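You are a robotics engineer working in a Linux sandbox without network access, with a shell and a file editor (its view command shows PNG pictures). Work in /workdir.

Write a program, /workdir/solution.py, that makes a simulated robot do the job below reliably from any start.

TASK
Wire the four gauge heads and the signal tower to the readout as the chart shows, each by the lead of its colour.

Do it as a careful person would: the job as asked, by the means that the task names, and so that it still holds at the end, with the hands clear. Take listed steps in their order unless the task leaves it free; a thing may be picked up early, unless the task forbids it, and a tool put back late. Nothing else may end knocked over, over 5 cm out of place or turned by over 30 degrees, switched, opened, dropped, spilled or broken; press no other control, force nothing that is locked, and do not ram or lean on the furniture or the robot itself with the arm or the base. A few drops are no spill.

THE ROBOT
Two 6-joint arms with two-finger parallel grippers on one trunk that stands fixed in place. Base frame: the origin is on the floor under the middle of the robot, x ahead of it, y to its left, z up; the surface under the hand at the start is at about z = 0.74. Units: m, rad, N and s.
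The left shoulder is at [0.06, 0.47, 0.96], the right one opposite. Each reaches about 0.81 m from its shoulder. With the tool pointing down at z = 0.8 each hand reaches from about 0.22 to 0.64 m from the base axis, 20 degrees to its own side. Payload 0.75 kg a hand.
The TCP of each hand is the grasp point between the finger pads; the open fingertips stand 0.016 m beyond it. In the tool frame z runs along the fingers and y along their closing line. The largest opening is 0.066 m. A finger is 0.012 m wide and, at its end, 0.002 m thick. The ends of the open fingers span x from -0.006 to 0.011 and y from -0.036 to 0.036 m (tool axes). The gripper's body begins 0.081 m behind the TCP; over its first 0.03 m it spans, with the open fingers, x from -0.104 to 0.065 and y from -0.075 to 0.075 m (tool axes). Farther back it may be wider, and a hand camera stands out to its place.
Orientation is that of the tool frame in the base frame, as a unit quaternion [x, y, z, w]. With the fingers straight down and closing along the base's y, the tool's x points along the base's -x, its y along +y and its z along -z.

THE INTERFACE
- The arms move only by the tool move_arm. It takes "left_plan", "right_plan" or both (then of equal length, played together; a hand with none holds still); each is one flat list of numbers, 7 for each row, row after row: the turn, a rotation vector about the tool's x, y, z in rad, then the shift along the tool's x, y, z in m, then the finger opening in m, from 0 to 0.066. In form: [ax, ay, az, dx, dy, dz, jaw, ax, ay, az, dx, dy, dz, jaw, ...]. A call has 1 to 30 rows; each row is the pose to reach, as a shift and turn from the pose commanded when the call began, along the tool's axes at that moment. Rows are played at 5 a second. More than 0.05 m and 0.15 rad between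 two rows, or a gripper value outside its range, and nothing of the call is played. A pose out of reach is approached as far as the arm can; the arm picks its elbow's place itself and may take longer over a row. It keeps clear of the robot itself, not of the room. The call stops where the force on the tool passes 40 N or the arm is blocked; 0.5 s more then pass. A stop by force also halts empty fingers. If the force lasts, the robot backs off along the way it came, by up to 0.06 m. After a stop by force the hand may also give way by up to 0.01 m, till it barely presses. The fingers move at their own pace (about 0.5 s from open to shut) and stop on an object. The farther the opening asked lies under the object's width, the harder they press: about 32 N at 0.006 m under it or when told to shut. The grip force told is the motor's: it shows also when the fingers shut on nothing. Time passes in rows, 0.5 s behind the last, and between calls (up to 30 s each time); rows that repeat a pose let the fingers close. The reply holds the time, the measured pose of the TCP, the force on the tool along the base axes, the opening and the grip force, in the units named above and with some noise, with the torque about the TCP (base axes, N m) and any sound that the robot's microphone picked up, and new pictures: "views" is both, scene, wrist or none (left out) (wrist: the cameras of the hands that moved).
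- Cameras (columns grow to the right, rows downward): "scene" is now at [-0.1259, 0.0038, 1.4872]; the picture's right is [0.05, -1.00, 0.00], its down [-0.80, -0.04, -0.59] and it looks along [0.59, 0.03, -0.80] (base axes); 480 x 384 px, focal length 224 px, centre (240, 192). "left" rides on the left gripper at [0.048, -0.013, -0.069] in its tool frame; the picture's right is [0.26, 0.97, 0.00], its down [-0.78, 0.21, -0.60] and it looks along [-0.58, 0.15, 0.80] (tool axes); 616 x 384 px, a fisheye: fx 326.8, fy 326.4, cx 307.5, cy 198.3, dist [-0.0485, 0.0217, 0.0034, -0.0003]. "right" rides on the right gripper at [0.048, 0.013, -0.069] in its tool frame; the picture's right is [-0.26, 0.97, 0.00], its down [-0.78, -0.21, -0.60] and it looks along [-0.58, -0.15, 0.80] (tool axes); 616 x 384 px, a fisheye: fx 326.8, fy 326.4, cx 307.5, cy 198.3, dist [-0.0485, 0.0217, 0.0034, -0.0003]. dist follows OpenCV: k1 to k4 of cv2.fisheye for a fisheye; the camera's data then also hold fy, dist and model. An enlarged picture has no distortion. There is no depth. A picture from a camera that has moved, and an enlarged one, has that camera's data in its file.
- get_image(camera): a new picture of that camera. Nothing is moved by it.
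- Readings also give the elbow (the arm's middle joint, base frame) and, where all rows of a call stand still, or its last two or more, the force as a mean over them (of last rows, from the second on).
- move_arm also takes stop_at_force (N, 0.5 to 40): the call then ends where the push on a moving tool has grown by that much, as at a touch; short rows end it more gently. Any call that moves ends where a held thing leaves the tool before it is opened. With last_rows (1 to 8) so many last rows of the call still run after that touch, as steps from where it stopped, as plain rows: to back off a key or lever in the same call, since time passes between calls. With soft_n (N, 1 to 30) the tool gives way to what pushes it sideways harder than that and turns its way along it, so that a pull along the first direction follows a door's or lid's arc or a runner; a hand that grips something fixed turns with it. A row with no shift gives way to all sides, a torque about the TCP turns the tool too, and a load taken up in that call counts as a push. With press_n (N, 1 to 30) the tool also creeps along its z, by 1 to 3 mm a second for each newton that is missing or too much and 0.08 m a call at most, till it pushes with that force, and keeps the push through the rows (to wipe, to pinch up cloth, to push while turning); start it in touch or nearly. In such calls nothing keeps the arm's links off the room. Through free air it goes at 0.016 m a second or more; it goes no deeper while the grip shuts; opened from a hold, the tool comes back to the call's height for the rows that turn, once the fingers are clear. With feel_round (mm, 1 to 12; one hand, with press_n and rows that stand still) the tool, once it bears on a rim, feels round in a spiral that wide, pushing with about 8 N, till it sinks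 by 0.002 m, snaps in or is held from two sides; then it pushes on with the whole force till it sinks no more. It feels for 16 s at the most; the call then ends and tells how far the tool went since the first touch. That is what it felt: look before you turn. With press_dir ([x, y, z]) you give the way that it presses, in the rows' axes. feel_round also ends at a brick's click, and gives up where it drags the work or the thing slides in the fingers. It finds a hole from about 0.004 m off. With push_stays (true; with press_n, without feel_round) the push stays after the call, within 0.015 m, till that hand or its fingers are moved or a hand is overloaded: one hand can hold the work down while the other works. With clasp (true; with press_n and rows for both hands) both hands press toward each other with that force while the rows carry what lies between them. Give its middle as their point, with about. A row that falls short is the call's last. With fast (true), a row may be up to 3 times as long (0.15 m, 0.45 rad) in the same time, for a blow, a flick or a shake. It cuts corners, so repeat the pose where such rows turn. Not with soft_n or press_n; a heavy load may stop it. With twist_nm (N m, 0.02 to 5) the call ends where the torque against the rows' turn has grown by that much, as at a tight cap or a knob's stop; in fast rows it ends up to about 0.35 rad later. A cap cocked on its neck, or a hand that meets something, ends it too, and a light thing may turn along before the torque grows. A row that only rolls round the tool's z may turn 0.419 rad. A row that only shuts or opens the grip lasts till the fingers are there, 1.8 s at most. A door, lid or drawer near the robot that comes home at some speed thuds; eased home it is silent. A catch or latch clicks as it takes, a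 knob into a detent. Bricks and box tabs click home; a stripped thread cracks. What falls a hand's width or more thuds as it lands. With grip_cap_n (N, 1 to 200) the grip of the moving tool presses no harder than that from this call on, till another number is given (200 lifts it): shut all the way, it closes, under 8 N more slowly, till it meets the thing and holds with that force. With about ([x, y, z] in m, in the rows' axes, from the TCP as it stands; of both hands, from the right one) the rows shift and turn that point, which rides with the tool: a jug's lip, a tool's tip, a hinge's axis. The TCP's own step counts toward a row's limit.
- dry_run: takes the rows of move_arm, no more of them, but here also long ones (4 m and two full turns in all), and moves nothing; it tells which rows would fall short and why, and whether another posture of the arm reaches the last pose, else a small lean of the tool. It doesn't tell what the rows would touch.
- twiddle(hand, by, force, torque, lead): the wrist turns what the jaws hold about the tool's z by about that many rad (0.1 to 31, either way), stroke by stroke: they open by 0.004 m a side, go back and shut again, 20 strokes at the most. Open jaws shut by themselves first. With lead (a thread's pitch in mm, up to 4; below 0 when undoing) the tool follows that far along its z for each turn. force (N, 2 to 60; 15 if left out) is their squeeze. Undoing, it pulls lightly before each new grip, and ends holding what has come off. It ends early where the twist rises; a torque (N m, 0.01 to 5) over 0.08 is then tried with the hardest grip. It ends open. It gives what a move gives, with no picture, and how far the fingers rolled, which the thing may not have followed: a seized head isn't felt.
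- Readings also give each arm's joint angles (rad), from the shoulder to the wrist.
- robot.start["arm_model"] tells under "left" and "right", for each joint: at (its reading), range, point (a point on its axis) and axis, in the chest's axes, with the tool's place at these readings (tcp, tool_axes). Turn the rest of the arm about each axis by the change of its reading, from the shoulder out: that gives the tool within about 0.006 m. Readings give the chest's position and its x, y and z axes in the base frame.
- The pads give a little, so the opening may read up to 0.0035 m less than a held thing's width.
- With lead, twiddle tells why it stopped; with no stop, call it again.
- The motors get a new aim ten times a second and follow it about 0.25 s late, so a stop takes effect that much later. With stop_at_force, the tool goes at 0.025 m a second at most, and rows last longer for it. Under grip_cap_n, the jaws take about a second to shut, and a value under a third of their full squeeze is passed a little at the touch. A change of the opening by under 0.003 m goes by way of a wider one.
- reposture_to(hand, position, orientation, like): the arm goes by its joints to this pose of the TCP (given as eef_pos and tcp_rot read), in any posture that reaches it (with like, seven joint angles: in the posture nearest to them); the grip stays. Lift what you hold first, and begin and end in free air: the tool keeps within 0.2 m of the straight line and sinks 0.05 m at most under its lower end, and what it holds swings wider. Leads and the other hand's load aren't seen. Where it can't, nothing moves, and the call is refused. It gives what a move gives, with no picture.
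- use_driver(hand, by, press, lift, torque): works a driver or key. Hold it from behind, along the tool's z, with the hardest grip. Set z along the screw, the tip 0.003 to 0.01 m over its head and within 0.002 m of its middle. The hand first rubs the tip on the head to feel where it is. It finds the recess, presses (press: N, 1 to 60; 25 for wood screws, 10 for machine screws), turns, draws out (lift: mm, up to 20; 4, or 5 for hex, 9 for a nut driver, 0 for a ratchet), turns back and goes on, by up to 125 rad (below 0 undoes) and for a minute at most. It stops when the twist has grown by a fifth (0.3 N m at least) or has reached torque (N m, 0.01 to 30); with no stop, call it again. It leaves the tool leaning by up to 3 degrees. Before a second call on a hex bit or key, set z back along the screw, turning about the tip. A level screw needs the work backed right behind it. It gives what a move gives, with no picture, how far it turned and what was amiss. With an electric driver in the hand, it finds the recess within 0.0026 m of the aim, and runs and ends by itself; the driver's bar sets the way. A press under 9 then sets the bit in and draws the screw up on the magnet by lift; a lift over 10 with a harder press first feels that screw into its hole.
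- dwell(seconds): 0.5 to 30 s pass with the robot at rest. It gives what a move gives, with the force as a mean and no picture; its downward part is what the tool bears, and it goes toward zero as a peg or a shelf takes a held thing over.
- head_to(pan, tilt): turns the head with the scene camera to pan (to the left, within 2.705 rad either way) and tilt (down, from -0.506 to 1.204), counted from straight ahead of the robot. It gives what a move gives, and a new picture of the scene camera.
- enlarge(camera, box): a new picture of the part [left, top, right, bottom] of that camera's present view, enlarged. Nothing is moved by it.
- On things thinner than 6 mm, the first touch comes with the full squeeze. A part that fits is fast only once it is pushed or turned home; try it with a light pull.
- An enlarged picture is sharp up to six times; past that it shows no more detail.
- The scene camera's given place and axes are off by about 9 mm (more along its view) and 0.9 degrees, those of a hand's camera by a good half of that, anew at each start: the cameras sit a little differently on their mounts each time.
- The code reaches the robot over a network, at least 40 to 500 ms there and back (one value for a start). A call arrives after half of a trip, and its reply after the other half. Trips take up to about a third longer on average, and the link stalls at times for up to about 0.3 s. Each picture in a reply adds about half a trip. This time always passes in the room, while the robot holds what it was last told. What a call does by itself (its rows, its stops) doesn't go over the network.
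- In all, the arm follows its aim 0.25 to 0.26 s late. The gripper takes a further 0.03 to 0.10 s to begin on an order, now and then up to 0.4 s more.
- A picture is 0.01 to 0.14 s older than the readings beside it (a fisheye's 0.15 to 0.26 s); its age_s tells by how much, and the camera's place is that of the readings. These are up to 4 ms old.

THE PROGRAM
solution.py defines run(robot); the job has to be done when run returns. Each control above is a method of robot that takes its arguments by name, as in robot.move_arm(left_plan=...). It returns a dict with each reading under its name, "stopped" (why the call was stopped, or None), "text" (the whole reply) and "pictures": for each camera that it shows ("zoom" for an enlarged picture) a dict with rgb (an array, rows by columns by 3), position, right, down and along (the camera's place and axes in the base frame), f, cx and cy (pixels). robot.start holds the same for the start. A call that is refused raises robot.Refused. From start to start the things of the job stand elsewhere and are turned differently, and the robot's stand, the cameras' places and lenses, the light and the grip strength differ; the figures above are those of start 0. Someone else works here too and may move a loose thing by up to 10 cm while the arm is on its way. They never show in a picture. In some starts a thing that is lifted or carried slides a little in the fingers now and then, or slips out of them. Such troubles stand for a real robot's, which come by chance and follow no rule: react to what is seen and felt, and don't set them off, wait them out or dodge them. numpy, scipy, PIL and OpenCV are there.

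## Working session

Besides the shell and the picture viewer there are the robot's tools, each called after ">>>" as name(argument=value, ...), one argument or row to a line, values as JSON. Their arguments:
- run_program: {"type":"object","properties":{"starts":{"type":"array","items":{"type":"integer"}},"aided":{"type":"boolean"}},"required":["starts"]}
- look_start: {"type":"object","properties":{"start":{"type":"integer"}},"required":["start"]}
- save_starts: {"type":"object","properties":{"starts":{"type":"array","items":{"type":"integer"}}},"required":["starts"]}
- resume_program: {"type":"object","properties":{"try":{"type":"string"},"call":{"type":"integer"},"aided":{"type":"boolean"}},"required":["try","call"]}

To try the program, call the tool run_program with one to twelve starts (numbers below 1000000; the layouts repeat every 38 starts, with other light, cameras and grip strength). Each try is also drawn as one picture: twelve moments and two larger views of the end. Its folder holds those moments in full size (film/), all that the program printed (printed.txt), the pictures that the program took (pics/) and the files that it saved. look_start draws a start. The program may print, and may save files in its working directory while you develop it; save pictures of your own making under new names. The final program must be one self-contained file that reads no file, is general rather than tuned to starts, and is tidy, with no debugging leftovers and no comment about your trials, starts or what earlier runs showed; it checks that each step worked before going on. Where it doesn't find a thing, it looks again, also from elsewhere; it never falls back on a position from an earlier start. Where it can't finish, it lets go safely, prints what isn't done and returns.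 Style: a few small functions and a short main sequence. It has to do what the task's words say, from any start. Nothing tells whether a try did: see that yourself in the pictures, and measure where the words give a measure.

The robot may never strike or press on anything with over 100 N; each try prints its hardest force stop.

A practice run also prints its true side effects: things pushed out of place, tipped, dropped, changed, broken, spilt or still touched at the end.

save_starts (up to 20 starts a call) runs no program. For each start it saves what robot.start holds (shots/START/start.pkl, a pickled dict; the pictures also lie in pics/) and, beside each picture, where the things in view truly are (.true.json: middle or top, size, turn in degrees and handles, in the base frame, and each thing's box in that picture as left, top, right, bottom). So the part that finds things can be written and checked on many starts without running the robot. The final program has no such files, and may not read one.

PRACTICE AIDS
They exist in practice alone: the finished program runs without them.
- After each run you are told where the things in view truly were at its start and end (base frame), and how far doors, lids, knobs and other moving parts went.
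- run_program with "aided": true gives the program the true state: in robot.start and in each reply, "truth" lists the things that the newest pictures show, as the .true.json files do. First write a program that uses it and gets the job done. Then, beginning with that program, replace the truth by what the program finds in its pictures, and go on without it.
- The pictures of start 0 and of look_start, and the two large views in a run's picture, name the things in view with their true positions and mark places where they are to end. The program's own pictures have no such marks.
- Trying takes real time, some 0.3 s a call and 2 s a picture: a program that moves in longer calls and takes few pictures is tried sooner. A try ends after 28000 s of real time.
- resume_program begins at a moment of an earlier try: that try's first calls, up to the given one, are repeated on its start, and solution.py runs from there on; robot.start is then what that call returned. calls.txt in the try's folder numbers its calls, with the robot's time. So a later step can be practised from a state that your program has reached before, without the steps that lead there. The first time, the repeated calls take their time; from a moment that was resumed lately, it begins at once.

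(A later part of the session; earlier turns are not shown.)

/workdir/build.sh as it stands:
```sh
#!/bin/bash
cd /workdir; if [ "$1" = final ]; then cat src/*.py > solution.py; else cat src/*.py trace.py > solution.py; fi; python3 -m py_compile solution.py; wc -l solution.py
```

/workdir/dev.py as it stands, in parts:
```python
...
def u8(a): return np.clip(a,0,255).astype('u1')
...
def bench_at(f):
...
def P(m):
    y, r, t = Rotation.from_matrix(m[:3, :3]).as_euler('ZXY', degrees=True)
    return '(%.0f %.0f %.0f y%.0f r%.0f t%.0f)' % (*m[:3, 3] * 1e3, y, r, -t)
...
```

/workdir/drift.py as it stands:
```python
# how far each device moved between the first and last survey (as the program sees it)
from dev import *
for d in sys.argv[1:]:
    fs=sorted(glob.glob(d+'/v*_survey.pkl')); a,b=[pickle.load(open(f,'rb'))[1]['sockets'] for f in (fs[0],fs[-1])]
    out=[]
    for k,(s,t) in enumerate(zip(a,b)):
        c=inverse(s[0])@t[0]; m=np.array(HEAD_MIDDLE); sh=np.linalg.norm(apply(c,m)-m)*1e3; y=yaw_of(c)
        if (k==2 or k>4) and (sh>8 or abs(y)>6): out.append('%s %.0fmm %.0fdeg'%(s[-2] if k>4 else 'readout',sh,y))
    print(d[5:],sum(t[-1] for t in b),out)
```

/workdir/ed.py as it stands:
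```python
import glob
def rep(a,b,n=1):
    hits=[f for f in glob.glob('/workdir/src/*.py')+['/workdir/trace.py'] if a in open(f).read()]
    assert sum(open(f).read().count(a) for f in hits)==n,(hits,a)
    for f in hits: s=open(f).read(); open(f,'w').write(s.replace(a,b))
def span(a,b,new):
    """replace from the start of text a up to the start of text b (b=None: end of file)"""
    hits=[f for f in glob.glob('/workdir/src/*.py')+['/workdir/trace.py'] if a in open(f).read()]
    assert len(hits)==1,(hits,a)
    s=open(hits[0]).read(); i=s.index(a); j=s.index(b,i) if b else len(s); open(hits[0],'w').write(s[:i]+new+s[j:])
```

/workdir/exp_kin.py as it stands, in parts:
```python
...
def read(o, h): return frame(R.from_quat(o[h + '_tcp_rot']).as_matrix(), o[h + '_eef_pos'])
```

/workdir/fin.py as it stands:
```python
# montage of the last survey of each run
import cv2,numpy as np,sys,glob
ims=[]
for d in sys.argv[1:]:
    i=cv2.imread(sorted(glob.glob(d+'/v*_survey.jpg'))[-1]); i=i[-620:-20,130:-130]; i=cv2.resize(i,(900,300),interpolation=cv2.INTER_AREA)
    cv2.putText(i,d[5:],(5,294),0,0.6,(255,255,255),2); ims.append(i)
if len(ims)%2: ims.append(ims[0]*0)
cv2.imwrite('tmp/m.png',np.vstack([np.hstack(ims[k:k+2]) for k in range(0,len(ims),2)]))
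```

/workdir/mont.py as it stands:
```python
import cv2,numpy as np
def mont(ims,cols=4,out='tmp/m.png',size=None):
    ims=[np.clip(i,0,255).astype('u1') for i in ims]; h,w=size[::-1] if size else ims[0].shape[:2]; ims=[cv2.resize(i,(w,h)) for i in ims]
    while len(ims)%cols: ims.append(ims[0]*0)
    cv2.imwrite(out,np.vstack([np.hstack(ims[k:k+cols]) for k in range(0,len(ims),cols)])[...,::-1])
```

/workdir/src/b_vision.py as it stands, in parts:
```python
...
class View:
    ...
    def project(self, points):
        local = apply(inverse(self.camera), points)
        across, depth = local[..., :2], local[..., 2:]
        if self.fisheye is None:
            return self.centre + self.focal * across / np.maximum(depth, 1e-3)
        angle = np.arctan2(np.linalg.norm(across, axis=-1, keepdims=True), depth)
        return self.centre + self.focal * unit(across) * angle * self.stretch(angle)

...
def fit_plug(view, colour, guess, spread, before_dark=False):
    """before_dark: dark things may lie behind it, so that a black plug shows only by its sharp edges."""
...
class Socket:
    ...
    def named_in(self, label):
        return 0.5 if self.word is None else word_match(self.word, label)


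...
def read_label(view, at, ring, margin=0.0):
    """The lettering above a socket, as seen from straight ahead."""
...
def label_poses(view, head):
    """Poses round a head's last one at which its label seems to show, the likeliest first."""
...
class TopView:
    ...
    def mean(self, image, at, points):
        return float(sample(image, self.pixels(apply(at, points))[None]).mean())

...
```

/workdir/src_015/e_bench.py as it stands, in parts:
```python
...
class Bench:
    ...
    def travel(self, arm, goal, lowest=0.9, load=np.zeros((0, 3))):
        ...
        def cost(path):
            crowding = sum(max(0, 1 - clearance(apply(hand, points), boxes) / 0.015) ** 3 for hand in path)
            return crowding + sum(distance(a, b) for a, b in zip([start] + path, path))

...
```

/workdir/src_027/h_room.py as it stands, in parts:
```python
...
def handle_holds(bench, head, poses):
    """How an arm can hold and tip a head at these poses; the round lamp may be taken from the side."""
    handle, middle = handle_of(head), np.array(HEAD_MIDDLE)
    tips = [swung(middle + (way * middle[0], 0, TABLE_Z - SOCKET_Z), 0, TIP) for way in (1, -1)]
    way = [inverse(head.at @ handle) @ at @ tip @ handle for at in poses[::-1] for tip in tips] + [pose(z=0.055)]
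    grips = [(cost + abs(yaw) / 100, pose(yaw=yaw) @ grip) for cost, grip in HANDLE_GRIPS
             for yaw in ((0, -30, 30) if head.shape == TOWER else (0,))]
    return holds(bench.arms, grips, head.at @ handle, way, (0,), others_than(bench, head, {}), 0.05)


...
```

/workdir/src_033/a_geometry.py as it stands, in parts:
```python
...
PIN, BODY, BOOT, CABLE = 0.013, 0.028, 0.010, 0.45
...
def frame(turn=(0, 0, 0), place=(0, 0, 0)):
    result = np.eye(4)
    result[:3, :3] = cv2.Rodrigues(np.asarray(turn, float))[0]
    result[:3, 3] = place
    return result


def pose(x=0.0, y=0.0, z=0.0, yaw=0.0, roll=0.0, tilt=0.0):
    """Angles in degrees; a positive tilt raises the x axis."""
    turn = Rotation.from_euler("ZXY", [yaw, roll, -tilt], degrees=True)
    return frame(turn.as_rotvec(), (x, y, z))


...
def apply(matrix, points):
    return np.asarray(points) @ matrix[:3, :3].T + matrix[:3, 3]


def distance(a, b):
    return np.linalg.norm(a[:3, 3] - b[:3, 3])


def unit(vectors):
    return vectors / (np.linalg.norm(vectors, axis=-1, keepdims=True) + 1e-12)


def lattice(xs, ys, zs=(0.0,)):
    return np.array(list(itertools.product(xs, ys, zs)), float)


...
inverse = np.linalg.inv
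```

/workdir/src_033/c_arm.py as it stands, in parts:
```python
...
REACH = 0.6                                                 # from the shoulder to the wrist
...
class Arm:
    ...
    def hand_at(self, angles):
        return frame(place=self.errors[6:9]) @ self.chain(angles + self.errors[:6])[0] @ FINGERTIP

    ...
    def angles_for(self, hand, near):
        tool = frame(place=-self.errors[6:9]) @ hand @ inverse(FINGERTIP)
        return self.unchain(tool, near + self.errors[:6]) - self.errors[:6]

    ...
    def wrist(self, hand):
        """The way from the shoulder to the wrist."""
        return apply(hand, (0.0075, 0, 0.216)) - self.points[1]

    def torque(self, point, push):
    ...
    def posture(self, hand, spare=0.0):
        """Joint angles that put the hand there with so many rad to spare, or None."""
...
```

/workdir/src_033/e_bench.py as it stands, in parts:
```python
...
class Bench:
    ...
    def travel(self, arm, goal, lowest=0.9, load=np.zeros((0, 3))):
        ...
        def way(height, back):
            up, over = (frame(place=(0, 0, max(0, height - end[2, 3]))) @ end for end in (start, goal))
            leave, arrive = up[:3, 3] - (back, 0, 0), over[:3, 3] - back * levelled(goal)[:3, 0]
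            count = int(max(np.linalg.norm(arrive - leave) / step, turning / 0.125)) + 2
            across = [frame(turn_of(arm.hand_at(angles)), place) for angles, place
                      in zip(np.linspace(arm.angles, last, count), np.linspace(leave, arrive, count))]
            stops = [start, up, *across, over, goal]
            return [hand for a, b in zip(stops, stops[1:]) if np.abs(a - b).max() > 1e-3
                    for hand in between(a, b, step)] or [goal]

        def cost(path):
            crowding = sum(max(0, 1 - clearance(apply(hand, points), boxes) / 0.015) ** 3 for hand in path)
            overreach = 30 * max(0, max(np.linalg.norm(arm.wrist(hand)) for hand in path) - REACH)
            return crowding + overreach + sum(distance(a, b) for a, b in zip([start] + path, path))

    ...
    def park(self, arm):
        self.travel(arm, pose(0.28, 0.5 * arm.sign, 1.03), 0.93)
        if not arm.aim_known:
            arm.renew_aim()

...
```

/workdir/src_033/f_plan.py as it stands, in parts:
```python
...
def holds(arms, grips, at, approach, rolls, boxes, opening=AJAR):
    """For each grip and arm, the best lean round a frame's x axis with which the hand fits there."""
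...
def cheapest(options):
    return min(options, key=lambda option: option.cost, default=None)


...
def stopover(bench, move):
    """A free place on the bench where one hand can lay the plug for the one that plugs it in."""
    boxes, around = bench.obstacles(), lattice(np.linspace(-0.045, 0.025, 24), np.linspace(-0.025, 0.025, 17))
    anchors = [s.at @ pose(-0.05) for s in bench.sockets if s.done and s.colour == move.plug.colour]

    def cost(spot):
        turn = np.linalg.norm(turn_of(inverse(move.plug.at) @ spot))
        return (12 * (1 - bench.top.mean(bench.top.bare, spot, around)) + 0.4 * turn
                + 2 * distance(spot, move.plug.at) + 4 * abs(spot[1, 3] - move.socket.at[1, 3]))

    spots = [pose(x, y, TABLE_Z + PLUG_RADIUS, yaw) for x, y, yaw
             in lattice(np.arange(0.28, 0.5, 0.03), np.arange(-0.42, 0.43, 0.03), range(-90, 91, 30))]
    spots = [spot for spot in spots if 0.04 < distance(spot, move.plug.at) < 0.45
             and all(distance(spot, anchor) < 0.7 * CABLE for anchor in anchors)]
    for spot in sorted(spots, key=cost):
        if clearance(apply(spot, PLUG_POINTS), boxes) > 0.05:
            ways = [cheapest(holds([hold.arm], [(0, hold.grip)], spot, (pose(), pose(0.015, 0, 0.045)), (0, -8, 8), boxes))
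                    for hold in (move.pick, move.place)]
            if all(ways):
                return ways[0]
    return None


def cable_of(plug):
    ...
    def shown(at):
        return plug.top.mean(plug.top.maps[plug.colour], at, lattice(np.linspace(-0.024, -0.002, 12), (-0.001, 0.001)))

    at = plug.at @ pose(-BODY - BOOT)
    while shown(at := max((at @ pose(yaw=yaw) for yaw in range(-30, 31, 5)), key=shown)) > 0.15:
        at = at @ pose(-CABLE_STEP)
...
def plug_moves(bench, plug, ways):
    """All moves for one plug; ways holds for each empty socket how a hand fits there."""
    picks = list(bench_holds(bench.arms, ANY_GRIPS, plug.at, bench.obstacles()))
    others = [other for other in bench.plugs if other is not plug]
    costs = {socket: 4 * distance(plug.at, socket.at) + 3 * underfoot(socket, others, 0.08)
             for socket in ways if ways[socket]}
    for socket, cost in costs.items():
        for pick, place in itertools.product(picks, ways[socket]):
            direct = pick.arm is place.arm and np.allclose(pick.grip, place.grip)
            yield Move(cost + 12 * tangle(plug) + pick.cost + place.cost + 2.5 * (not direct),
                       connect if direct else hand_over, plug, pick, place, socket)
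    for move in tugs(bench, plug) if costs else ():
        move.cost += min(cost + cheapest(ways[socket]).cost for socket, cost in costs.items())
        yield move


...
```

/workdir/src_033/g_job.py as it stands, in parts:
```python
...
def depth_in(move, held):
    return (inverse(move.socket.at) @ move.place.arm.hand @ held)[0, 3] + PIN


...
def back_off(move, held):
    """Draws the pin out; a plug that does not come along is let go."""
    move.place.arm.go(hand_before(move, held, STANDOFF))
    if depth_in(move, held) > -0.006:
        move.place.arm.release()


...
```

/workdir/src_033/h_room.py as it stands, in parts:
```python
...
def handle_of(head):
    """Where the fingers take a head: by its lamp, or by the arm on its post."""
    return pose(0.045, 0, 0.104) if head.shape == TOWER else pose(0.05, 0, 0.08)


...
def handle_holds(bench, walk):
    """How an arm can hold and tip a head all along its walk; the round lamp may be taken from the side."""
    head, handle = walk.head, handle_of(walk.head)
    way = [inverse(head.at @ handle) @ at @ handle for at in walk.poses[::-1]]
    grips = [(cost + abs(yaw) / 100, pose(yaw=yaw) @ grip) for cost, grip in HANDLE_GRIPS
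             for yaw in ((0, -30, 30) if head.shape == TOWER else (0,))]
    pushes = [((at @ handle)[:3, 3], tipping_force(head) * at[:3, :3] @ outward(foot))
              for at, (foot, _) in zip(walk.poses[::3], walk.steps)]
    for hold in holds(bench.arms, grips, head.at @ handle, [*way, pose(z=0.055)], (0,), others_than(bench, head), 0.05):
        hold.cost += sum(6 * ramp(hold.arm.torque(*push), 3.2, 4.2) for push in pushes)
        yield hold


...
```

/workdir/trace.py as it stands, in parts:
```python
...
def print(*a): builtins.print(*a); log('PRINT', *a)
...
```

```bash
cd /workdir; cat > t54.py <<'E'
from dev import *
b,v=bench_at('runs/033_start140/v046_survey.pkl'); arm=b.arms[1]
print(arm.limits.T)
start=pose(.6303,-.2841,.7964,-37.6,-8.2,24.2); arm.angles=arm.posture(start); print(arm.angles, np.linalg.norm(arm.wrist(start)))
arm.opening=arm.jaw=.0296
def follow(path,learn=0):
    q=arm.angles
    for h in path:
        q=arm.angles_for(h,q); print(P(h),q,'%.3f %.4f'%(np.linalg.norm(arm.wrist(h)),distance(arm.hand_at(q),h)))
    arm.angles=q
arm.follow=follow
b.park(arm)
E
python3 t54.py
```

```text
[[-3.054 -1.815  0.035 -3.054 -1.833 -3.054]
 [ 3.054  1.222  3.107  3.054  2.199  3.054]]
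[ 0.468  1.055  0.733 -0.489  1.291  1.21 ] 0.5843399175400767
(630 -284 830 y-38 r-8 t24) [ 0.468  1.016  0.696 -0.481  1.359  1.176] 0.587 0.0000
(630 -284 863 y-38 r-8 t24) [ 0.468  0.993  0.629 -0.476  1.44   1.137] 0.592 0.0000
(630 -284 897 y-38 r-8 t24) [ 0.468  0.995  0.515 -0.473  1.542  1.089] 0.599 0.0000
(630 -284 930 y-38 r-8 t24) [ 0.468  1.09   0.214 -0.48   1.728  1.001] 0.607 0.0004
(595 -306 940 y-35 r-10 t21) [ 0.447  0.764  0.796 -0.433  1.522  1.029] 0.579 0.0000
(560 -327 950 y-31 r-11 t17) [ 0.422  0.594  1.053 -0.393  1.458  0.975] 0.551 0.0000
(525 -349 960 y-28 r-12 t14) [ 0.392  0.45   1.252 -0.351  1.42   0.899] 0.523 0.0000
(490 -370 970 y-24 r-11 t11) [ 0.356  0.315  1.419 -0.308  1.395  0.805] 0.496 0.0000
(455 -392 980 y-20 r-11 t8) [ 0.313  0.186  1.565 -0.263  1.382  0.697] 0.469 0.0000
(420 -414 990 y-16 r-9 t5) [ 0.261  0.06   1.692 -0.218  1.38   0.573] 0.444 0.0000
(385 -435 1000 y-12 r-7 t3) [ 0.196 -0.066  1.804 -0.172  1.391  0.433] 0.420 0.0000
(350 -457 1010 y-8 r-5 t1) [ 0.115 -0.19   1.899 -0.126  1.415  0.275] 0.399 0.0000
(315 -478 1020 y-4 r-3 t0) [ 0.011 -0.31   1.976 -0.08   1.455  0.094] 0.381 0.0000
(280 -500 1030 y0 r-0 t0) [-0.124 -0.423  2.034 -0.034  1.51  -0.116] 0.367 0.0000
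```

```bash
cd /workdir; cat > tmp/e.py <<'E'
from ed import *
rep('''        return apply(hand, (0.0075, 0, 0.216)) - self.points[1]
''','''        return apply(hand, (0.0075, 0, 0.216)) - self.points[1] - self.errors[6:9]

    def within_reach(self, hand):
        wrist = self.wrist(hand)
        return frame(place=unit(wrist) * min(0, REACH - np.linalg.norm(wrist))) @ hand
''')
rep('''            stops = [start, up, *across, over, goal]
''','''            stops = [start, *map(arm.within_reach, (up, *across, over)), goal]
''')
rep('''            overreach = 30 * max(0, max(np.linalg.norm(arm.wrist(hand)) for hand in path) - REACH)
            return crowding + overreach + sum(''','''            return crowding + sum(''')
rep('''    if depth_in(move, held) > -0.006:
''','''    if move.arrived and depth_in(move, held) > -0.006:
''')
E
PYTHONPATH=. python3 tmp/e.py; cat >> t54.py <<'E'
print(arm.errors[6:9])
for q in (0,.1,.17,.25,.3,.4,.5):
    a=np.array([.4,1,q,0,1.3,0])-arm.errors[:6]; print(q,np.linalg.norm(arm.wrist(arm.hand_at(a))))
E
python3 t54.py | tail -22; grep -h "CAL" runs/03[13]*/out.txt | grep -o "array(\[[^]]*\]), array(\[[^]]*\]), array(\[[^]]*\]), array" | awk -F'array' '{print $3}' | tr '\n' ' '
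```

```text
(629 -285 829 y-38 r-8 t24) [ 0.468  1.007  0.716 -0.482  1.35   1.181] 0.585 0.0000
(628 -285 862 y-38 r-8 t24) [ 0.468  0.972  0.673 -0.477  1.42   1.147] 0.588 0.0000
(626 -286 895 y-38 r-8 t24) [ 0.468  0.954  0.597 -0.473  1.504  1.107] 0.593 0.0000
(625 -287 928 y-38 r-8 t24) [ 0.468  0.965  0.465 -0.474  1.614  1.056] 0.600 0.0000
(595 -306 940 y-35 r-10 t21) [ 0.447  0.764  0.796 -0.433  1.522  1.029] 0.578 0.0000
(560 -327 950 y-31 r-11 t17) [ 0.422  0.594  1.053 -0.393  1.458  0.975] 0.550 0.0000
(525 -349 960 y-28 r-12 t14) [ 0.392  0.45   1.252 -0.351  1.42   0.899] 0.522 0.0000
(490 -370 970 y-24 r-11 t11) [ 0.356  0.315  1.419 -0.308  1.395  0.805] 0.495 0.0000
(455 -392 980 y-20 r-11 t8) [ 0.313  0.186  1.565 -0.263  1.382  0.697] 0.468 0.0000
(420 -414 990 y-16 r-9 t5) [ 0.261  0.06   1.692 -0.218  1.38   0.573] 0.442 0.0000
(385 -435 1000 y-12 r-7 t3) [ 0.196 -0.066  1.804 -0.172  1.391  0.433] 0.419 0.0000
(350 -457 1010 y-8 r-5 t1) [ 0.115 -0.19   1.899 -0.126  1.415  0.275] 0.398 0.0000
(315 -478 1020 y-4 r-3 t0) [ 0.011 -0.31   1.976 -0.08   1.455  0.094] 0.380 0.0000
(280 -500 1030 y0 r-0 t0) [-0.124 -0.423  2.034 -0.034  1.51  -0.116] 0.366 0.0000
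[0.001 0.    0.001]
0 0.6029245671717752
0.1 0.6051264449867062
0.17 0.605768081012265
0.25 0.6055929000402023
0.3 0.6049913966029717
0.4 0.6026548080494939
0.5 0.5988120390130148
([-1.6,  1.8, -0.5]),  ([-0.5,  1. ,  0.1]),  ([ 0.1, -1.3, -3.3]),  ([ 0.6,  1.6, -2.8]),  ([ 1.4,  0.6, -0. ]),  ([-2.6,  2.5,  0.4]),  ([ 0.7, -3.8, -0.7]),  ([-0.8,  1. ,  0.4]),  ([ 0.1, -0.4, -0.6]),  ([1.5, 2.4, 0.5]),  ([ 0.2, -0.5,  1.4]),  ([ 0.9,  0.9, -3.1]),  ([-3.1, -1.9,  2.8]),  ([ 2.2, -1.2, -0.4]),  ([-0.2,  0.9,  1.6]),  ([ 0.6, -1.7,  2.9]),  ([ 3.9, -1.7,  3.4]),  ([-2.5,  1.8, -0.2]),  ([-3.5,  0. ,  3.1]),  ([ 4.2, -0. ,  2.3]),  ([-0.4,  1.3,  2.1]),  ([0.4, 0.1, 0.2]),  ([-0.5,  3.4,  1.2]),  ([-1.4, -5.2, -1.5]),  ([-5.4, -1. ,  3. ]),  ([ 5.5, -0.8,  2.4]),  ([1.4, 0.8, 4.1]),  ([-0.3, -0.4,  3.3]),  ([-0.9,  2. ,  1.3]),  ([ 0.1, -5.2, -0.1]),  ([ 0.5,  0.6, -0.5]),  ([0.7, 0.2, 1. ]),  ([ 2.2, -0.7,  1.9]),  ([-2.5,  1. , -0.1]),  ([-3.6,  0.4,  1.5]),  ([ 3.9, -0.4,  1.5]),  ([ 0.1, -1. , -2.3]),  ([ 0.3,  1.9, -3.7]),  ([-0.7, -1.6, -2.1]),  ([0.1, 1.2, 1.8]),  ([-2.7, -1.3,  0.8]),  ([ 2.2,  0.2, -0.3]),  ([0.7, 0.1, 2.2]),  ([-0.7, -1.2,  4. ]),  
```

```bash
cd /workdir; sed -i 's/cost + 12 \* tangle(plug)/cost + 16 * tangle(plug)/' src/f_plan.py; cat > t55.py <<'E'
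from dev import *
ims=[]
for k in ['031_start41/v321:black', '031_start57/v110:black', '031_start58/v123:black', '031_start60/v113:black', '031_start72/v113:blue', '031_start72/v113:yellow', '031_start84/v114:black', '033_start110/v132:blue', '033_start122/v122:black', '033_start79/v062:black', '033_start95/v097:black', '033_start98/v097:black']:
    f,c=k.split(':'); b,v=bench_at('runs/%s_survey.pkl'%f); h=[h for h in b.heads if h.colour==c][0]
    at,found=fit_plug(v,c,h.at,(0,0,.1,.005,.005,0)); L=label_poses(v,h)[0]; at2,f2=fit_plug(v,c,L,(0,0,.1,.003,.003,0),True)
    print(k,P(h.at),'found %.2f name %.2f/%.2f'%(found,h.named_in(read_label(v,h.at,h.ring)),h.named_in(read_label(v,at,h.ring))),'label',P(L),'%.2f'%h.named_in(read_label(v,L,h.ring)),P(at2),'%.2f'%f2)
    p=v.project(h.at[:3,3]).astype(int); im=np.pad(u8(v.rgb),((200,200),(200,200),(0,0)))[p[1]+80:p[1]+280,p[0]+100:p[0]+300]; ims.append(cv2.resize(im,(270,270)))
cv2.imwrite('tmp/m.png',np.vstack([np.hstack(ims[:6]),np.hstack(ims[6:])])[...,::-1])
E
python3 t55.py
```

```text
031_start41/v321:black (650 -247 771 y36 r0 t-0) found 0.33 name 0.68/0.48 label (652 -248 770 y36 r0 t-0) 0.68 (645 -246 770 y20 r0 t-0) 0.42
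031_start57/v110:black (631 -354 769 y8 r0 t-0) found 0.43 name 0.67/0.68 label (629 -354 770 y8 r0 t-0) 0.67 (629 -354 770 y8 r0 t-0) 0.49
031_start58/v123:black (650 -457 771 y16 r0 t-0) found 0.40 name 0.40/0.41 label (660 -481 770 y26 r0 t-0) 0.38 (660 -479 770 y30 r0 t-0) 0.11
031_start60/v113:black (586 -414 771 y27 r0 t-0) found 0.58 name 0.42/0.42 label (585 -415 770 y27 r0 t-0) 0.41 (585 -414 770 y28 r0 t-0) 0.68
031_start72/v113:blue (643 387 771 y-36 r0 t-0) found 0.86 name 0.45/0.57 label (642 391 770 y-36 r0 t-0) 0.56 (641 391 770 y-36 r0 t-0) 0.85
031_start72/v113:yellow (508 298 771 y6 r0 t-0) found 0.31 name 0.31/0.32 label (641 393 770 y-34 r0 t-0) 0.43 (639 389 770 y-42 r0 t-0) 0.44
031_start84/v114:black (589 -438 772 y-1 r0 t-0) found 0.40 name 0.49/0.49 label (586 -438 770 y-1 r0 t-0) 0.49 (587 -439 770 y-3 r0 t-0) 0.56
033_start110/v132:blue (646 387 770 y-37 r0 t-0) found 0.78 name 0.59/0.58 label (644 388 770 y-37 r0 t-0) 0.60 (644 389 770 y-39 r0 t-0) 0.78
033_start122/v122:black (606 -449 773 y13 r0 t-0) found 0.60 name 0.38/0.38 label (608 -458 770 y23 r0 t-0) 0.38 (605 -448 770 y10 r0 t-0) 0.60
033_start79/v062:black (650 -248 771 y36 r0 t-0) found 0.31 name 0.85/0.46 label (651 -248 770 y36 r0 t-0) 0.85 (650 -250 770 y45 r0 t-0) 0.31
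033_start95/v097:black (632 -360 769 y5 r0 t-0) found 0.57 name 0.72/0.72 label (842 -385 770 y-70 r0 t-0) 0.00 (841 -389 770 y-70 r0 t-0) 0.08
033_start98/v097:black (582 -417 771 y27 r0 t-0) found 0.67 name 0.49/0.47 label (582 -417 770 y27 r0 t-0) 0.49 (582 -415 770 y31 r0 t-0) 0.77
```

View /workdir/tmp/m.png

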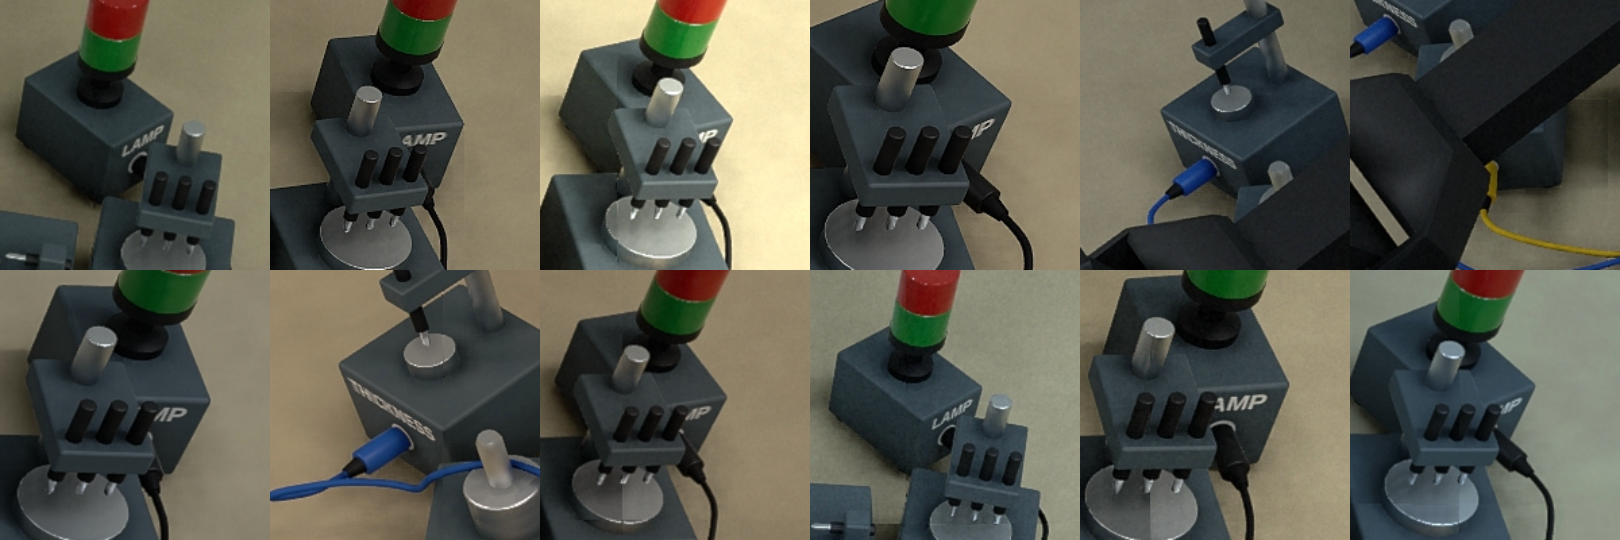

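```bash
cd /workdir; ./build.sh final; awk 'length>118{print FILENAME":"FNR": "length}' src/*.py; python3 -m pyflakes solution.py 2>&1 | head; python3 - <<'E'
import re,ast
s=open('/workdir/solution.py').read(); t=ast.parse(s)
names=set()
for n in ast.walk(t):
    if isinstance(n,(ast.FunctionDef,ast.ClassDef)): names.add(n.name)
    if isinstance(n,ast.Name) and isinstance(n.ctx,ast.Store): names.add(n.id)
    if isinstance(n,ast.Attribute) and isinstance(n.ctx,ast.Store): names.add(n.attr)
print([n for n in names if len(re.findall(r'\b'+n+r'\b',s))<2])
print(sorted([(n.end_lineno-n.lineno+1,n.name) for n in ast.walk(t) if isinstance(n,ast.FunctionDef)])[-8:])
E
```

```text
1831 solution.py
src/f_plan.py:128: 123
src/f_plan.py:138: 119
src/h_room.py:113: 120
python3.13: No module named pyflakes
['run']
[(21, 'ring_marks'), (21, 'stopover'), (22, 'choose_walk'), (22, 'swing'), (23, 'grasp'), (24, 'walks'), (28, 'travel'), (29, 'fit_shape')]
```

```bash
cd /workdir; cat > tmp/e.py <<'E'
from ed import *
rep('''            ways = [cheapest(holds([hold.arm], [(0, hold.grip)], spot, (pose(), pose(0.015, 0, 0.045)), (0, -8, 8), boxes))
                    for hold in (move.pick, move.place)]
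''','''            approach = (pose(), pose(0.015, 0, 0.045))
            ways = [cheapest(holds([hold.arm], [(0, hold.grip)], spot, approach, (0, -8, 8), boxes))
                    for hold in (move.pick, move.place)]
''')
rep('''        return plug.top.mean(plug.top.maps[plug.colour], at, lattice(np.linspace(-0.024, -0.002, 12), (-0.001, 0.001)))

    at = plug.at @ pose(-BODY - BOOT)
''','''        return top.mean(top.maps[plug.colour], at, lattice(np.linspace(-0.024, -0.002, 12), (-0.001, 0.001)))

    top, at = plug.top, plug.at @ pose(-BODY - BOOT)
''')
rep('''    head, handle = walk.head, handle_of(walk.head)
    way = [inverse(head.at @ handle) @ at @ handle for at in walk.poses[::-1]]
''','''    head, handle = walk.head, handle_of(walk.head)
    way = [inverse(head.at @ handle) @ at @ handle for at in walk.poses[::-1]] + [pose(z=0.055)]
''')
rep('head.at @ handle, [*way, pose(z=0.055)], (0,)','head.at @ handle, way, (0,)')
E
PYTHONPATH=. python3 tmp/e.py; ./build.sh; python3 mock.py runs/015_start4 30 | tail -3; grep -c CRASH tmp/mock/out.txt; cp -r src src_034; python3 -c "
for l in (32,26,34,8,19,21,22,24,35,3): print(l,[l+38*k for k in (4,5,6)])"
```

```text
1968 solution.py
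Not done: the green lead is plugged in at 0 of its 2 ends.
Not done: the blue lead is plugged in at 0 of its 2 ends.
38 202
0
32 [184, 222, 260]
26 [178, 216, 254]
34 [186, 224, 262]
8 [160, 198, 236]
19 [171, 209, 247]
21 [173, 211, 249]
22 [174, 212, 250]
24 [176, 214, 252]
35 [187, 225, 263]
3 [155, 193, 231]
```

>>> run_program(
  starts=[184,178,186,160,171,173,174,176,187,155],
)

```text
start 184: the program ran to its end; ended at 683 s after 459 calls; force stops 0; side effects: none; picture: runs/034_start184/film.png
truly, at the start (base frame, m): blue lead middle [0.313, -0.054, 0.743]; blue plug middle [0.288, 0.08, 0.747], turned 177.0 degrees; blue plug middle [0.332, 0.081, 0.747], turned 12.0 degrees; yellow lead middle [0.426, 0.387, 0.743]; yellow plug middle [0.368, 0.263, 0.747], turned -11.0 degrees; yellow plug middle [0.41, 0.251, 0.747], turned 161.0 degrees; green lead middle [0.263, -0.337, 0.742]; green plug middle [0.313, -0.21, 0.747], turned -31.0 degrees; green plug middle [0.35, -0.233, 0.747], turned -31.0 degrees; red lead middle [0.404, 0.043, 0.743]; red plug middle [0.447, 0.172, 0.747], turned 146.0 degrees; red plug middle [0.486, 0.152, 0.747], turned 145.0 degrees; black lead middle [0.393, -0.283, 0.743]; black plug middle [0.384, -0.144, 0.747], turned 159.0 degrees; black plug middle [0.425, -0.159, 0.747], turned -16.0 degrees; runout head middle [0.514, -0.136, 0.787], turned -105.0 degrees
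truly, at the end (base frame, m): blue lead middle [0.466, 0.26, 0.758]; blue plug middle [0.615, 0.406, 0.77], turned -66.0 degrees; blue plug middle [0.53, 0.112, 0.77], turned 99.0 degrees; yellow lead middle [0.388, 0.209, 0.751]; yellow plug middle [0.529, 0.157, 0.77], turned -72.0 degrees; yellow plug middle [0.508, 0.258, 0.77], turned -76.0 degrees; green lead middle [0.403, -0.086, 0.762]; green plug middle [0.458, -0.121, 0.77], turned -101.0 degrees; green plug middle [0.532, 0.02, 0.77], turned 92.0 degrees; red lead middle [0.452, -0.1, 0.768]; red plug middle [0.531, 0.065, 0.77], turned 94.0 degrees; red plug middle [0.53, -0.257, 0.77], turned 106.0 degrees; black lead middle [0.407, -0.182, 0.752]; black plug middle [0.534, -0.026, 0.77], turned 91.0 degrees; black plug middle [0.487, -0.344, 0.769], turned 74.0 degrees; signal tower middle [0.545, -0.346, 0.814], turned -91.0 degrees

start 178: the program ran to its end; ended at 927 s after 507 calls; force stops 0; side effects: none; picture: runs/034_start178/film.png
truly, at the start (base frame, m): blue lead middle [0.376, 0.072, 0.749]; blue plug middle [0.277, 0.163, 0.747], turned -145.0 degrees; blue plug middle [0.311, 0.189, 0.747], turned 40.0 degrees; yellow lead middle [0.417, 0.335, 0.743]; yellow plug middle [0.401, 0.199, 0.747], turned 7.0 degrees; yellow plug middle [0.444, 0.201, 0.747], turned 179.0 degrees; green lead middle [0.306, -0.344, 0.743]; green plug middle [0.27, -0.213, 0.747], turned -179.0 degrees; green plug middle [0.314, -0.208, 0.747], turned 12.0 degrees; red lead middle [0.373, -0.057, 0.743]; red plug middle [0.394, 0.078, 0.747], turned 157.0 degrees; red plug middle [0.435, 0.064, 0.747], turned 147.0 degrees; black lead middle [0.42, -0.337, 0.743];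 black plug middle [0.39, -0.204, 0.747], turned 178.0 degrees; black plug middle [0.434, -0.202, 0.747], turned 9.0 degrees; gauge readout middle [0.58, 0.006, 0.8], turned -101.0 degrees
truly, at the end (base frame, m): blue lead middle [0.433, 0.16, 0.767]; blue plug middle [0.481, 0.367, 0.769], turned -70.0 degrees; blue plug middle [0.517, 0.064, 0.77], turned -101.0 degrees; yellow lead middle [0.378, 0.145, 0.752]; yellow plug middle [0.527, 0.11, 0.77], turned -99.0 degrees; yellow plug middle [0.486, 0.224, 0.77], turned 105.0 degrees; green lead middle [0.358, -0.096, 0.753]; green plug middle [0.5, -0.025, 0.77], turned -100.0 degrees; green plug middle [0.471, -0.191, 0.77], turned 86.0 degrees; red lead middle [0.438, -0.102, 0.77]; red plug middle [0.509, 0.019, 0.77], turned 80.0 degrees; red plug middle [0.479, -0.312, 0.77], turned -114.0 degrees; black lead middle [0.482, -0.195, 0.771]; black plug middle [0.491, -0.07, 0.77], turned -99.0 degrees; thickness head middle [0.537, 0.383, 0.815], turned -75.0 degrees; flatness head middle [0.533, -0.333, 0.81], turned -110.0 degrees

start 186: the program ran to its end; ended at 660 s after 529 calls; force stops 0; side effects: none; picture: runs/034_start186/film.png
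truly, at the start (base frame, m): blue lead middle [0.376, -0.038, 0.743]; blue plug middle [0.313, 0.082, 0.747], turned -170.0 degrees; blue plug middle [0.355, 0.096, 0.747], turned 42.0 degrees; yellow lead middle [0.489, 0.405, 0.743]; yellow plug middle [0.421, 0.287, 0.747], turned -16.0 degrees; yellow plug middle [0.462, 0.272, 0.747], turned 157.0 degrees; green lead middle [0.361, -0.27, 0.744]; green plug middle [0.272, -0.167, 0.747], turned 32.0 degrees; green plug middle [0.308, -0.145, 0.747], turned 29.0 degrees; red lead middle [0.464, 0.077, 0.743]; red plug middle [0.375, 0.181, 0.747], turned -155.0 degrees; red plug middle [0.413, 0.203, 0.747], turned -156.0 degrees; black lead middle [0.401, -0.232, 0.743]; black plug middle [0.406, -0.095, 0.747], turned 168.0 degrees; black plug middle [0.448, -0.105, 0.747], turned 153.0 degrees; runout head middle [0.573, -0.135, 0.787], turned -84.0 degrees
truly, at the end (base frame, m): blue lead middle [0.493, 0.277, 0.764]; blue plug middle [0.641, 0.394, 0.771], turned -137.0 degrees; blue plug middle [0.529, 0.107, 0.77], turned -80.0 degrees; yellow lead middle [0.383, 0.199, 0.751]; yellow plug middle [0.521, 0.152, 0.77], turned 97.0 degrees; yellow plug middle [0.502, 0.293, 0.769], turned -175.0 degrees; green lead middle [0.401, -0.063, 0.76]; green plug middle [0.543, 0.015, 0.77], turned 99.0 degrees; green plug middle [0.516, -0.14, 0.77], turned 96.0 degrees; red lead middle [0.467, -0.115, 0.757]; red plug middle [0.535, 0.061, 0.77], turned -80.0 degrees; red plug middle [0.525, -0.259, 0.77], turned -84.0 degrees; black lead middle [0.475, -0.217, 0.757]; black plug middle [0.552, -0.03, 0.77], turned 101.0 degrees; signal tower middle [0.585, -0.349, 0.814], turned -88.0 degrees; bore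 head middle [0.56, 0.299, 0.797], turned -85.0 degrees
Looking again: the red plug cannot be pushed in as it is held.
Looking again: the red plug does not lie as it seemed to.
Looking again: the fingers missed the red cable.
Looking again: the fingers missed the red cable.

start 160: the program ran to its end; ended at 1017 s after 613 calls; force stops 0; side effects: none; picture: runs/034_start160/film.png
truly, at the start (base frame, m): blue lead middle [0.272, -0.139, 0.743]; blue plug middle [0.272, -0.003, 0.747], turned 166.0 degrees; blue plug middle [0.315, -0.01, 0.747], turned 2.0 degrees; yellow lead middle [0.349, 0.224, 0.743]; yellow plug middle [0.404, 0.099, 0.747], turned 38.0 degrees; yellow plug middle [0.441, 0.122, 0.747], turned -150.0 degrees; green lead middle [0.328, -0.4, 0.743]; green plug middle [0.309, -0.266, 0.747], turned 179.0 degrees; green plug middle [0.351, -0.266, 0.747], turned 6.0 degrees; red lead middle [0.423, -0.123, 0.743]; red plug middle [0.43, 0.013, 0.747], turned 162.0 degrees; red plug middle [0.473, 0.004, 0.747], turned 161.0 degrees; black lead middle [0.401, -0.449, 0.743]; black plug middle [0.388, -0.313, 0.747], turned 138.0 degrees; black plug middle [0.433, -0.317, 0.747], turned 2.0 degrees; bore head middle [0.545, 0.126, 0.797], turned -64.0 degrees
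truly, at the end (base frame, m): blue lead middle [0.459, 0.105, 0.757]; blue plug middle [0.615, 0.233, 0.77], turned -87.0 degrees; blue plug middle [0.524, -0.044, 0.77], turned -97.0 degrees; yellow lead middle [0.38, 0.027, 0.752]; yellow plug middle [0.525, 0.002, 0.77], turned 82.0 degrees; yellow plug middle [0.493, 0.101, 0.77], turned 106.0 degrees; green lead middle [0.391, -0.241, 0.756]; green plug middle [0.522, -0.137, 0.77], turned -91.0 degrees; green plug middle [0.473, -0.288, 0.77], turned 92.0 degrees; red lead middle [0.426, -0.234, 0.762]; red plug middle [0.524, -0.09, 0.77], turned -93.0 degrees; red plug middle [0.459, -0.378, 0.77], turned 94.0 degrees; black lead middle [0.432, -0.33, 0.756]; black plug middle [0.522, -0.182, 0.77], turned -89.0 degrees; black plug middle [0.569, -0.454, 0.77], turned 94.0 degrees; flatness head middle [0.516, -0.378, 0.81], turned -89.0 degrees
Looking again: a head in the way did not follow the hand.
Looking again: the fingers do not hold the green plug.

start 171: the program ran to its end; ended at 748 s after 530 calls; force stops 0; side effects: none; picture: runs/034_start171/film.png
truly, at the start (base frame, m): blue lead middle [0.302, -0.028, 0.743]; blue plug middle [0.294, 0.108, 0.747], turned 169.0 degrees; blue plug middle [0.338, 0.103, 0.747], turned 5.0 degrees; yellow lead middle [0.478, 0.371, 0.743]; yellow plug middle [0.397, 0.261, 0.747], turned -21.0 degrees; yellow plug middle [0.436, 0.241, 0.747], turned 150.0 degrees; green lead middle [0.331, -0.341, 0.743]; green plug middle [0.305, -0.208, 0.747], turned 177.0 degrees; green plug middle [0.349, -0.206, 0.747], turned 7.0 degrees; red lead middle [0.409, -0.031, 0.743]; red plug middle [0.387, 0.103, 0.747], turned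 175.0 degrees; red plug middle [0.431, 0.103, 0.747], turned 173.0 degrees; black lead middle [0.455, -0.3, 0.743]; black plug middle [0.443, -0.172, 0.747], turned -174.0 degrees; black plug middle [0.486, -0.165, 0.747], turned 11.0 degrees; flatness head middle [0.546, -0.309, 0.81], turned -88.0 degrees
truly, at the end (base frame, m): blue lead middle [0.386, 0.189, 0.759]; blue plug middle [0.482, 0.055, 0.77], turned -101.0 degrees; blue plug middle [0.467, 0.342, 0.77], turned 100.0 degrees; yellow lead middle [0.344, 0.16, 0.751]; yellow plug middle [0.483, 0.1, 0.77], turned -83.0 degrees; yellow plug middle [0.465, 0.224, 0.77], turned 68.0 degrees; green lead middle [0.395, -0.165, 0.757]; green plug middle [0.48, -0.038, 0.77], turned -90.0 degrees; green plug middle [0.52, -0.197, 0.77], turned 98.0 degrees; red lead middle [0.416, -0.14, 0.763]; red plug middle [0.482, 0.009, 0.77], turned 89.0 degrees; red plug middle [0.484, -0.29, 0.77], turned 88.0 degrees; black lead middle [0.45, -0.25, 0.757]; black plug middle [0.481, -0.083, 0.77], turned 91.0 degrees; thickness head middle [0.522, 0.359, 0.815], turned -73.0 degrees; flatness head middle [0.542, -0.291, 0.81], turned -91.0 degrees

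start 173: the program ran to its end; ended at 751 s after 551 calls; force stops 0; side effects: none; picture: runs/034_start173/film.png
truly, at the start (base frame, m): blue lead middle [0.334, -0.123, 0.743]; blue plug middle [0.288, -0.002, 0.747], turned -158.0 degrees; blue plug middle [0.328, 0.016, 0.747], turned 27.0 degrees; yellow lead middle [0.372, 0.287, 0.743]; yellow plug middle [0.381, 0.151, 0.747], turned 18.0 degrees; yellow plug middle [0.424, 0.161, 0.747], turned -170.0 degrees; green lead middle [0.3, -0.403, 0.743]; green plug middle [0.285, -0.267, 0.747], turned 172.0 degrees; green plug middle [0.329, -0.27, 0.747], turned 3.0 degrees; red lead middle [0.455, -0.081, 0.743]; red plug middle [0.38, 0.033, 0.747], turned -166.0 degrees; red plug middle [0.42, 0.051, 0.747], turned -164.0 degrees; black lead middle [0.489, -0.312, 0.743]; black plug middle [0.42, -0.195, 0.747], turned -161.0 degrees; black plug middle [0.46, -0.179, 0.747], turned -167.0 degrees; bore head middle [0.53, 0.175, 0.797], turned -104.0 degrees
truly, at the end (base frame, m): blue lead middle [0.372, 0.149, 0.756]; blue plug middle [0.441, 0.307, 0.77], turned 65.0 degrees; blue plug middle [0.51, 0.003, 0.77], turned -103.0 degrees; yellow lead middle [0.363, 0.121, 0.752]; yellow plug middle [0.509, 0.05, 0.77], turned 78.0 degrees; yellow plug middle [0.474, 0.19, 0.77], turned 70.0 degrees; green lead middle [0.42, -0.198, 0.757]; green plug middle [0.538, -0.232, 0.77], turned -123.0 degrees; green plug middle [0.51, -0.089, 0.77], turned -85.0 degrees; red lead middle [0.43, -0.194, 0.759]; red plug middle [0.51, -0.043, 0.77], turned -114.0 degrees; red plug middle [0.46, -0.359, 0.77], turned 81.0 degrees; black lead middle [0.453, -0.254, 0.755];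 black plug middle [0.511, -0.135, 0.77], turned 91.0 degrees; flatness head middle [0.517, -0.376, 0.81], turned -106.0 degrees; thickness head middle [0.499, 0.299, 0.815], turned -97.0 degrees
Looking again: the fingers do not hold the blue plug.

start 174: the program ran to its end; ended at 770 s after 532 calls; force stops 0; side effects: none; picture: runs/034_start174/film.png
truly, at the start (base frame, m): blue lead middle [0.256, -0.135, 0.743]; blue plug middle [0.231, -0.013, 0.747], turned -178.0 degrees; blue plug middle [0.275, -0.01, 0.747], turned 9.0 degrees; yellow lead middle [0.404, 0.345, 0.743]; yellow plug middle [0.392, 0.209, 0.747], turned 10.0 degrees; yellow plug middle [0.435, 0.212, 0.747], turned -178.0 degrees; green lead middle [0.292, -0.368, 0.743]; green plug middle [0.258, -0.236, 0.747], turned 170.0 degrees; green plug middle [0.302, -0.232, 0.747], turned 14.0 degrees; red lead middle [0.386, -0.104, 0.743]; red plug middle [0.382, 0.011, 0.747], turned -162.0 degrees; red plug middle [0.423, 0.026, 0.747], turned -167.0 degrees; black lead middle [0.381, -0.343, 0.743]; black plug middle [0.342, -0.212, 0.747], turned 14.0 degrees; black plug middle [0.386, -0.206, 0.747], turned -175.0 degrees; gauge readout middle [0.53, -0.027, 0.8], turned -83.0 degrees
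truly, at the end (base frame, m): blue lead middle [0.344, 0.152, 0.755]; blue plug middle [0.439, 0.333, 0.771], turned -71.0 degrees; blue plug middle [0.452, 0.01, 0.77], turned 103.0 degrees; yellow lead middle [0.329, 0.128, 0.752]; yellow plug middle [0.446, 0.056, 0.77], turned -83.0 degrees; yellow plug middle [0.47, 0.195, 0.77], turned 80.0 degrees; green lead middle [0.318, -0.143, 0.753]; green plug middle [0.463, -0.081, 0.77], turned -84.0 degrees; green plug middle [0.43, -0.236, 0.77], turned 87.0 degrees; red lead middle [0.408, -0.233, 0.772]; red plug middle [0.458, -0.036, 0.77], turned 99.0 degrees; red plug middle [0.451, -0.355, 0.77], turned 91.0 degrees; black lead middle [0.431, -0.309, 0.754]; black plug middle [0.468, -0.127, 0.77], turned -81.0 degrees; thickness head middle [0.491, 0.356, 0.815], turned -66.0 degrees; flatness head middle [0.51, -0.355, 0.81], turned -90.0 degrees
Looking again: the blue plug cannot be pushed in as it is held.

start 176: the program ran to its end; ended at 638 s after 477 calls; force stops 0; side effects: none; picture: runs/034_start176/film.png
truly, at the start (base frame, m): blue lead middle [0.361, 0.016, 0.743]; blue plug middle [0.277, 0.124, 0.747], turned -156.0 degrees; blue plug middle [0.316, 0.145, 0.747], turned 116.0 degrees; yellow lead middle [0.481, 0.348, 0.743]; yellow plug middle [0.387, 0.249, 0.747], turned -31.0 degrees; yellow plug middle [0.424, 0.224, 0.747], turned 141.0 degrees; green lead middle [0.253, -0.338, 0.742]; green plug middle [0.294, -0.208, 0.747], turned -27.0 degrees; green plug middle [0.333, -0.228, 0.747], turned -27.0 degrees; red lead middle [0.402, -0.125, 0.744]; red plug middle [0.44, 0.01, 0.748], turned 162.0 degrees; red plug middle [0.476, -0.015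, 0.747], turned 150.0 degrees; black lead middle [0.426, -0.351, 0.743]; black plug middle [0.414, -0.216, 0.747], turned 167.0 degrees; black plug middle [0.458, -0.219, 0.747], turned 6.0 degrees; runout head middle [0.57, -0.194, 0.787], turned -88.0 degrees
truly, at the end (base frame, m): blue lead middle [0.514, 0.229, 0.775]; blue plug middle [0.544, 0.065, 0.77], turned 80.0 degrees; blue plug middle [0.54, 0.374, 0.77], turned 65.0 degrees; yellow lead middle [0.398, 0.176, 0.751]; yellow plug middle [0.552, 0.109, 0.77], turned -155.0 degrees; yellow plug middle [0.5, 0.22, 0.77], turned 73.0 degrees; green lead middle [0.396, -0.094, 0.755]; red lead middle [0.434, -0.136, 0.763]; red plug middle [0.501, -0.305, 0.77], turned 108.0 degrees; red plug middle [0.537, 0.018, 0.771], turned 86.0 degrees; black lead middle [0.427, -0.216, 0.755]; black plug middle [0.485, -0.389, 0.77], turned -114.0 degrees; signal tower middle [0.539, -0.407, 0.814], turned -108.0 degrees; thickness head middle [0.597, 0.363, 0.815], turned -101.0 degrees; flatness head middle [0.56, -0.305, 0.81], turned -90.0 degrees
Looking again: out of the left arm's reach.

start 187: the program ran to its end; ended at 748 s after 516 calls; force stops 0; side effects: none; picture: runs/034_start187/film.png
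truly, at the start (base frame, m): blue lead middle [0.384, -0.103, 0.743]; blue plug middle [0.301, 0.005, 0.747], turned -159.0 degrees; blue plug middle [0.34, 0.026, 0.747], turned 49.0 degrees; yellow lead middle [0.361, 0.387, 0.743]; yellow plug middle [0.397, 0.255, 0.747], turned 29.0 degrees; yellow plug middle [0.436, 0.273, 0.747], turned -159.0 degrees; green lead middle [0.358, -0.385, 0.743]; green plug middle [0.3, -0.261, 0.747], turned -169.0 degrees; green plug middle [0.342, -0.249, 0.747], turned 19.0 degrees; red lead middle [0.481, -0.007, 0.743]; red plug middle [0.439, 0.115, 0.747], turned -163.0 degrees; red plug middle [0.48, 0.13, 0.747], turned -166.0 degrees; black lead middle [0.32, -0.287, 0.747]; black plug middle [0.318, -0.155, 0.747], turned 169.0 degrees; black plug middle [0.362, -0.159, 0.747], turned -4.0 degrees; runout head middle [0.533, -0.19, 0.787], turned -97.0 degrees
truly, at the end (base frame, m): blue lead middle [0.405, 0.22, 0.763]; blue plug middle [0.435, 0.369, 0.77], turned -84.0 degrees; blue plug middle [0.506, 0.065, 0.77], turned -88.0 degrees; yellow lead middle [0.382, 0.214, 0.757]; yellow plug middle [0.506, 0.111, 0.77], turned 88.0 degrees; yellow plug middle [0.487, 0.225, 0.77], turned -39.0 degrees; green lead middle [0.38, -0.11, 0.755]; green plug middle [0.509, -0.027, 0.77], turned -86.0 degrees; green plug middle [0.475, -0.183, 0.77], turned 86.0 degrees; red lead middle [0.438, -0.136, 0.766]; red plug middle [0.508, 0.019, 0.77], turned 90.0 degrees; red plug middle [0.497, -0.298, 0.77], turned -97.0 degrees; black lead middle [0.386, -0.229, 0.756]; black plug middle [0.51, -0.073, 0.77], turned -86.0 degrees; black plug middle [0.475, -0.391, 0.77], turned 89.0 degrees; thickness head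 middle [0.494, 0.372, 0.815], turned -88.0 degrees
Looking again: the fingers missed the blue cable.

start 155: the program ran to its end; ended at 620 s after 420 calls; force stops 0; side effects: none; picture: runs/034_start155/film.png
truly, at the start (base frame, m): blue lead middle [0.266, -0.032, 0.743]; blue plug middle [0.311, 0.097, 0.747], turned -29.0 degrees; blue plug middle [0.35, 0.075, 0.747], turned -28.0 degrees; yellow lead middle [0.443, 0.411, 0.743]; yellow plug middle [0.413, 0.277, 0.747], turned 2.0 degrees; yellow plug middle [0.457, 0.275, 0.747], turned 174.0 degrees; green lead middle [0.298, -0.302, 0.743]; green plug middle [0.264, -0.17, 0.747], turned -180.0 degrees; green plug middle [0.307, -0.166, 0.747], turned 11.0 degrees; red lead middle [0.453, 0.063, 0.743]; red plug middle [0.367, 0.169, 0.747], turned -156.0 degrees; red plug middle [0.406, 0.19, 0.747], turned -158.0 degrees; black lead middle [0.423, -0.264, 0.743]; black plug middle [0.378, -0.136, 0.747], turned -175.0 degrees; black plug middle [0.421, -0.128, 0.747], turned 16.0 degrees; runout head middle [0.53, -0.139, 0.787], turned -94.0 degrees
truly, at the end (base frame, m): blue lead middle [0.433, 0.264, 0.758]; blue plug middle [0.545, 0.424, 0.771], turned -90.0 degrees; blue plug middle [0.54, 0.112, 0.77], turned -136.0 degrees; yellow lead middle [0.392, 0.192, 0.752]; yellow plug middle [0.546, 0.157, 0.77], turned -92.0 degrees; yellow plug middle [0.491, 0.271, 0.77], turned 82.0 degrees; green lead middle [0.389, -0.079, 0.76]; green plug middle [0.53, 0.02, 0.77], turned -68.0 degrees; green plug middle [0.471, -0.135, 0.77], turned 92.0 degrees; red lead middle [0.434, -0.066, 0.765]; red plug middle [0.48, -0.228, 0.77], turned 71.0 degrees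; red plug middle [0.534, 0.066, 0.77], turned -100.0 degrees; black lead middle [0.494, -0.196, 0.775]; black plug middle [0.525, -0.026, 0.77], turned -95.0 degrees; thickness head middle [0.602, 0.437, 0.815], turned -77.0 degrees; bore head middle [0.549, 0.269, 0.797], turned -92.0 degrees
```

```bash
cd /workdir; python3 fin.py runs/034_*; python3 drift.py runs/034_* | cut -c1-200
```

```text
034_start155 10 ['black 4mm -10deg', 'red 27mm -16deg']
034_start160 10 ['blue 32mm -16deg', 'red 31mm 0deg', 'black 38mm 18deg']
034_start171 10 ['blue 9mm 1deg', 'red 17mm -3deg', 'black 44mm 22deg']
034_start173 10 ['red 31mm -14deg']
034_start174 10 ['blue 29mm -15deg', 'black 38mm 21deg']
034_start176 10 ['blue 35mm -22deg']
034_start178 10 ['red 34mm -18deg', 'black 40mm 8deg']
034_start184 10 []
034_start186 10 []
034_start187 10 []
```

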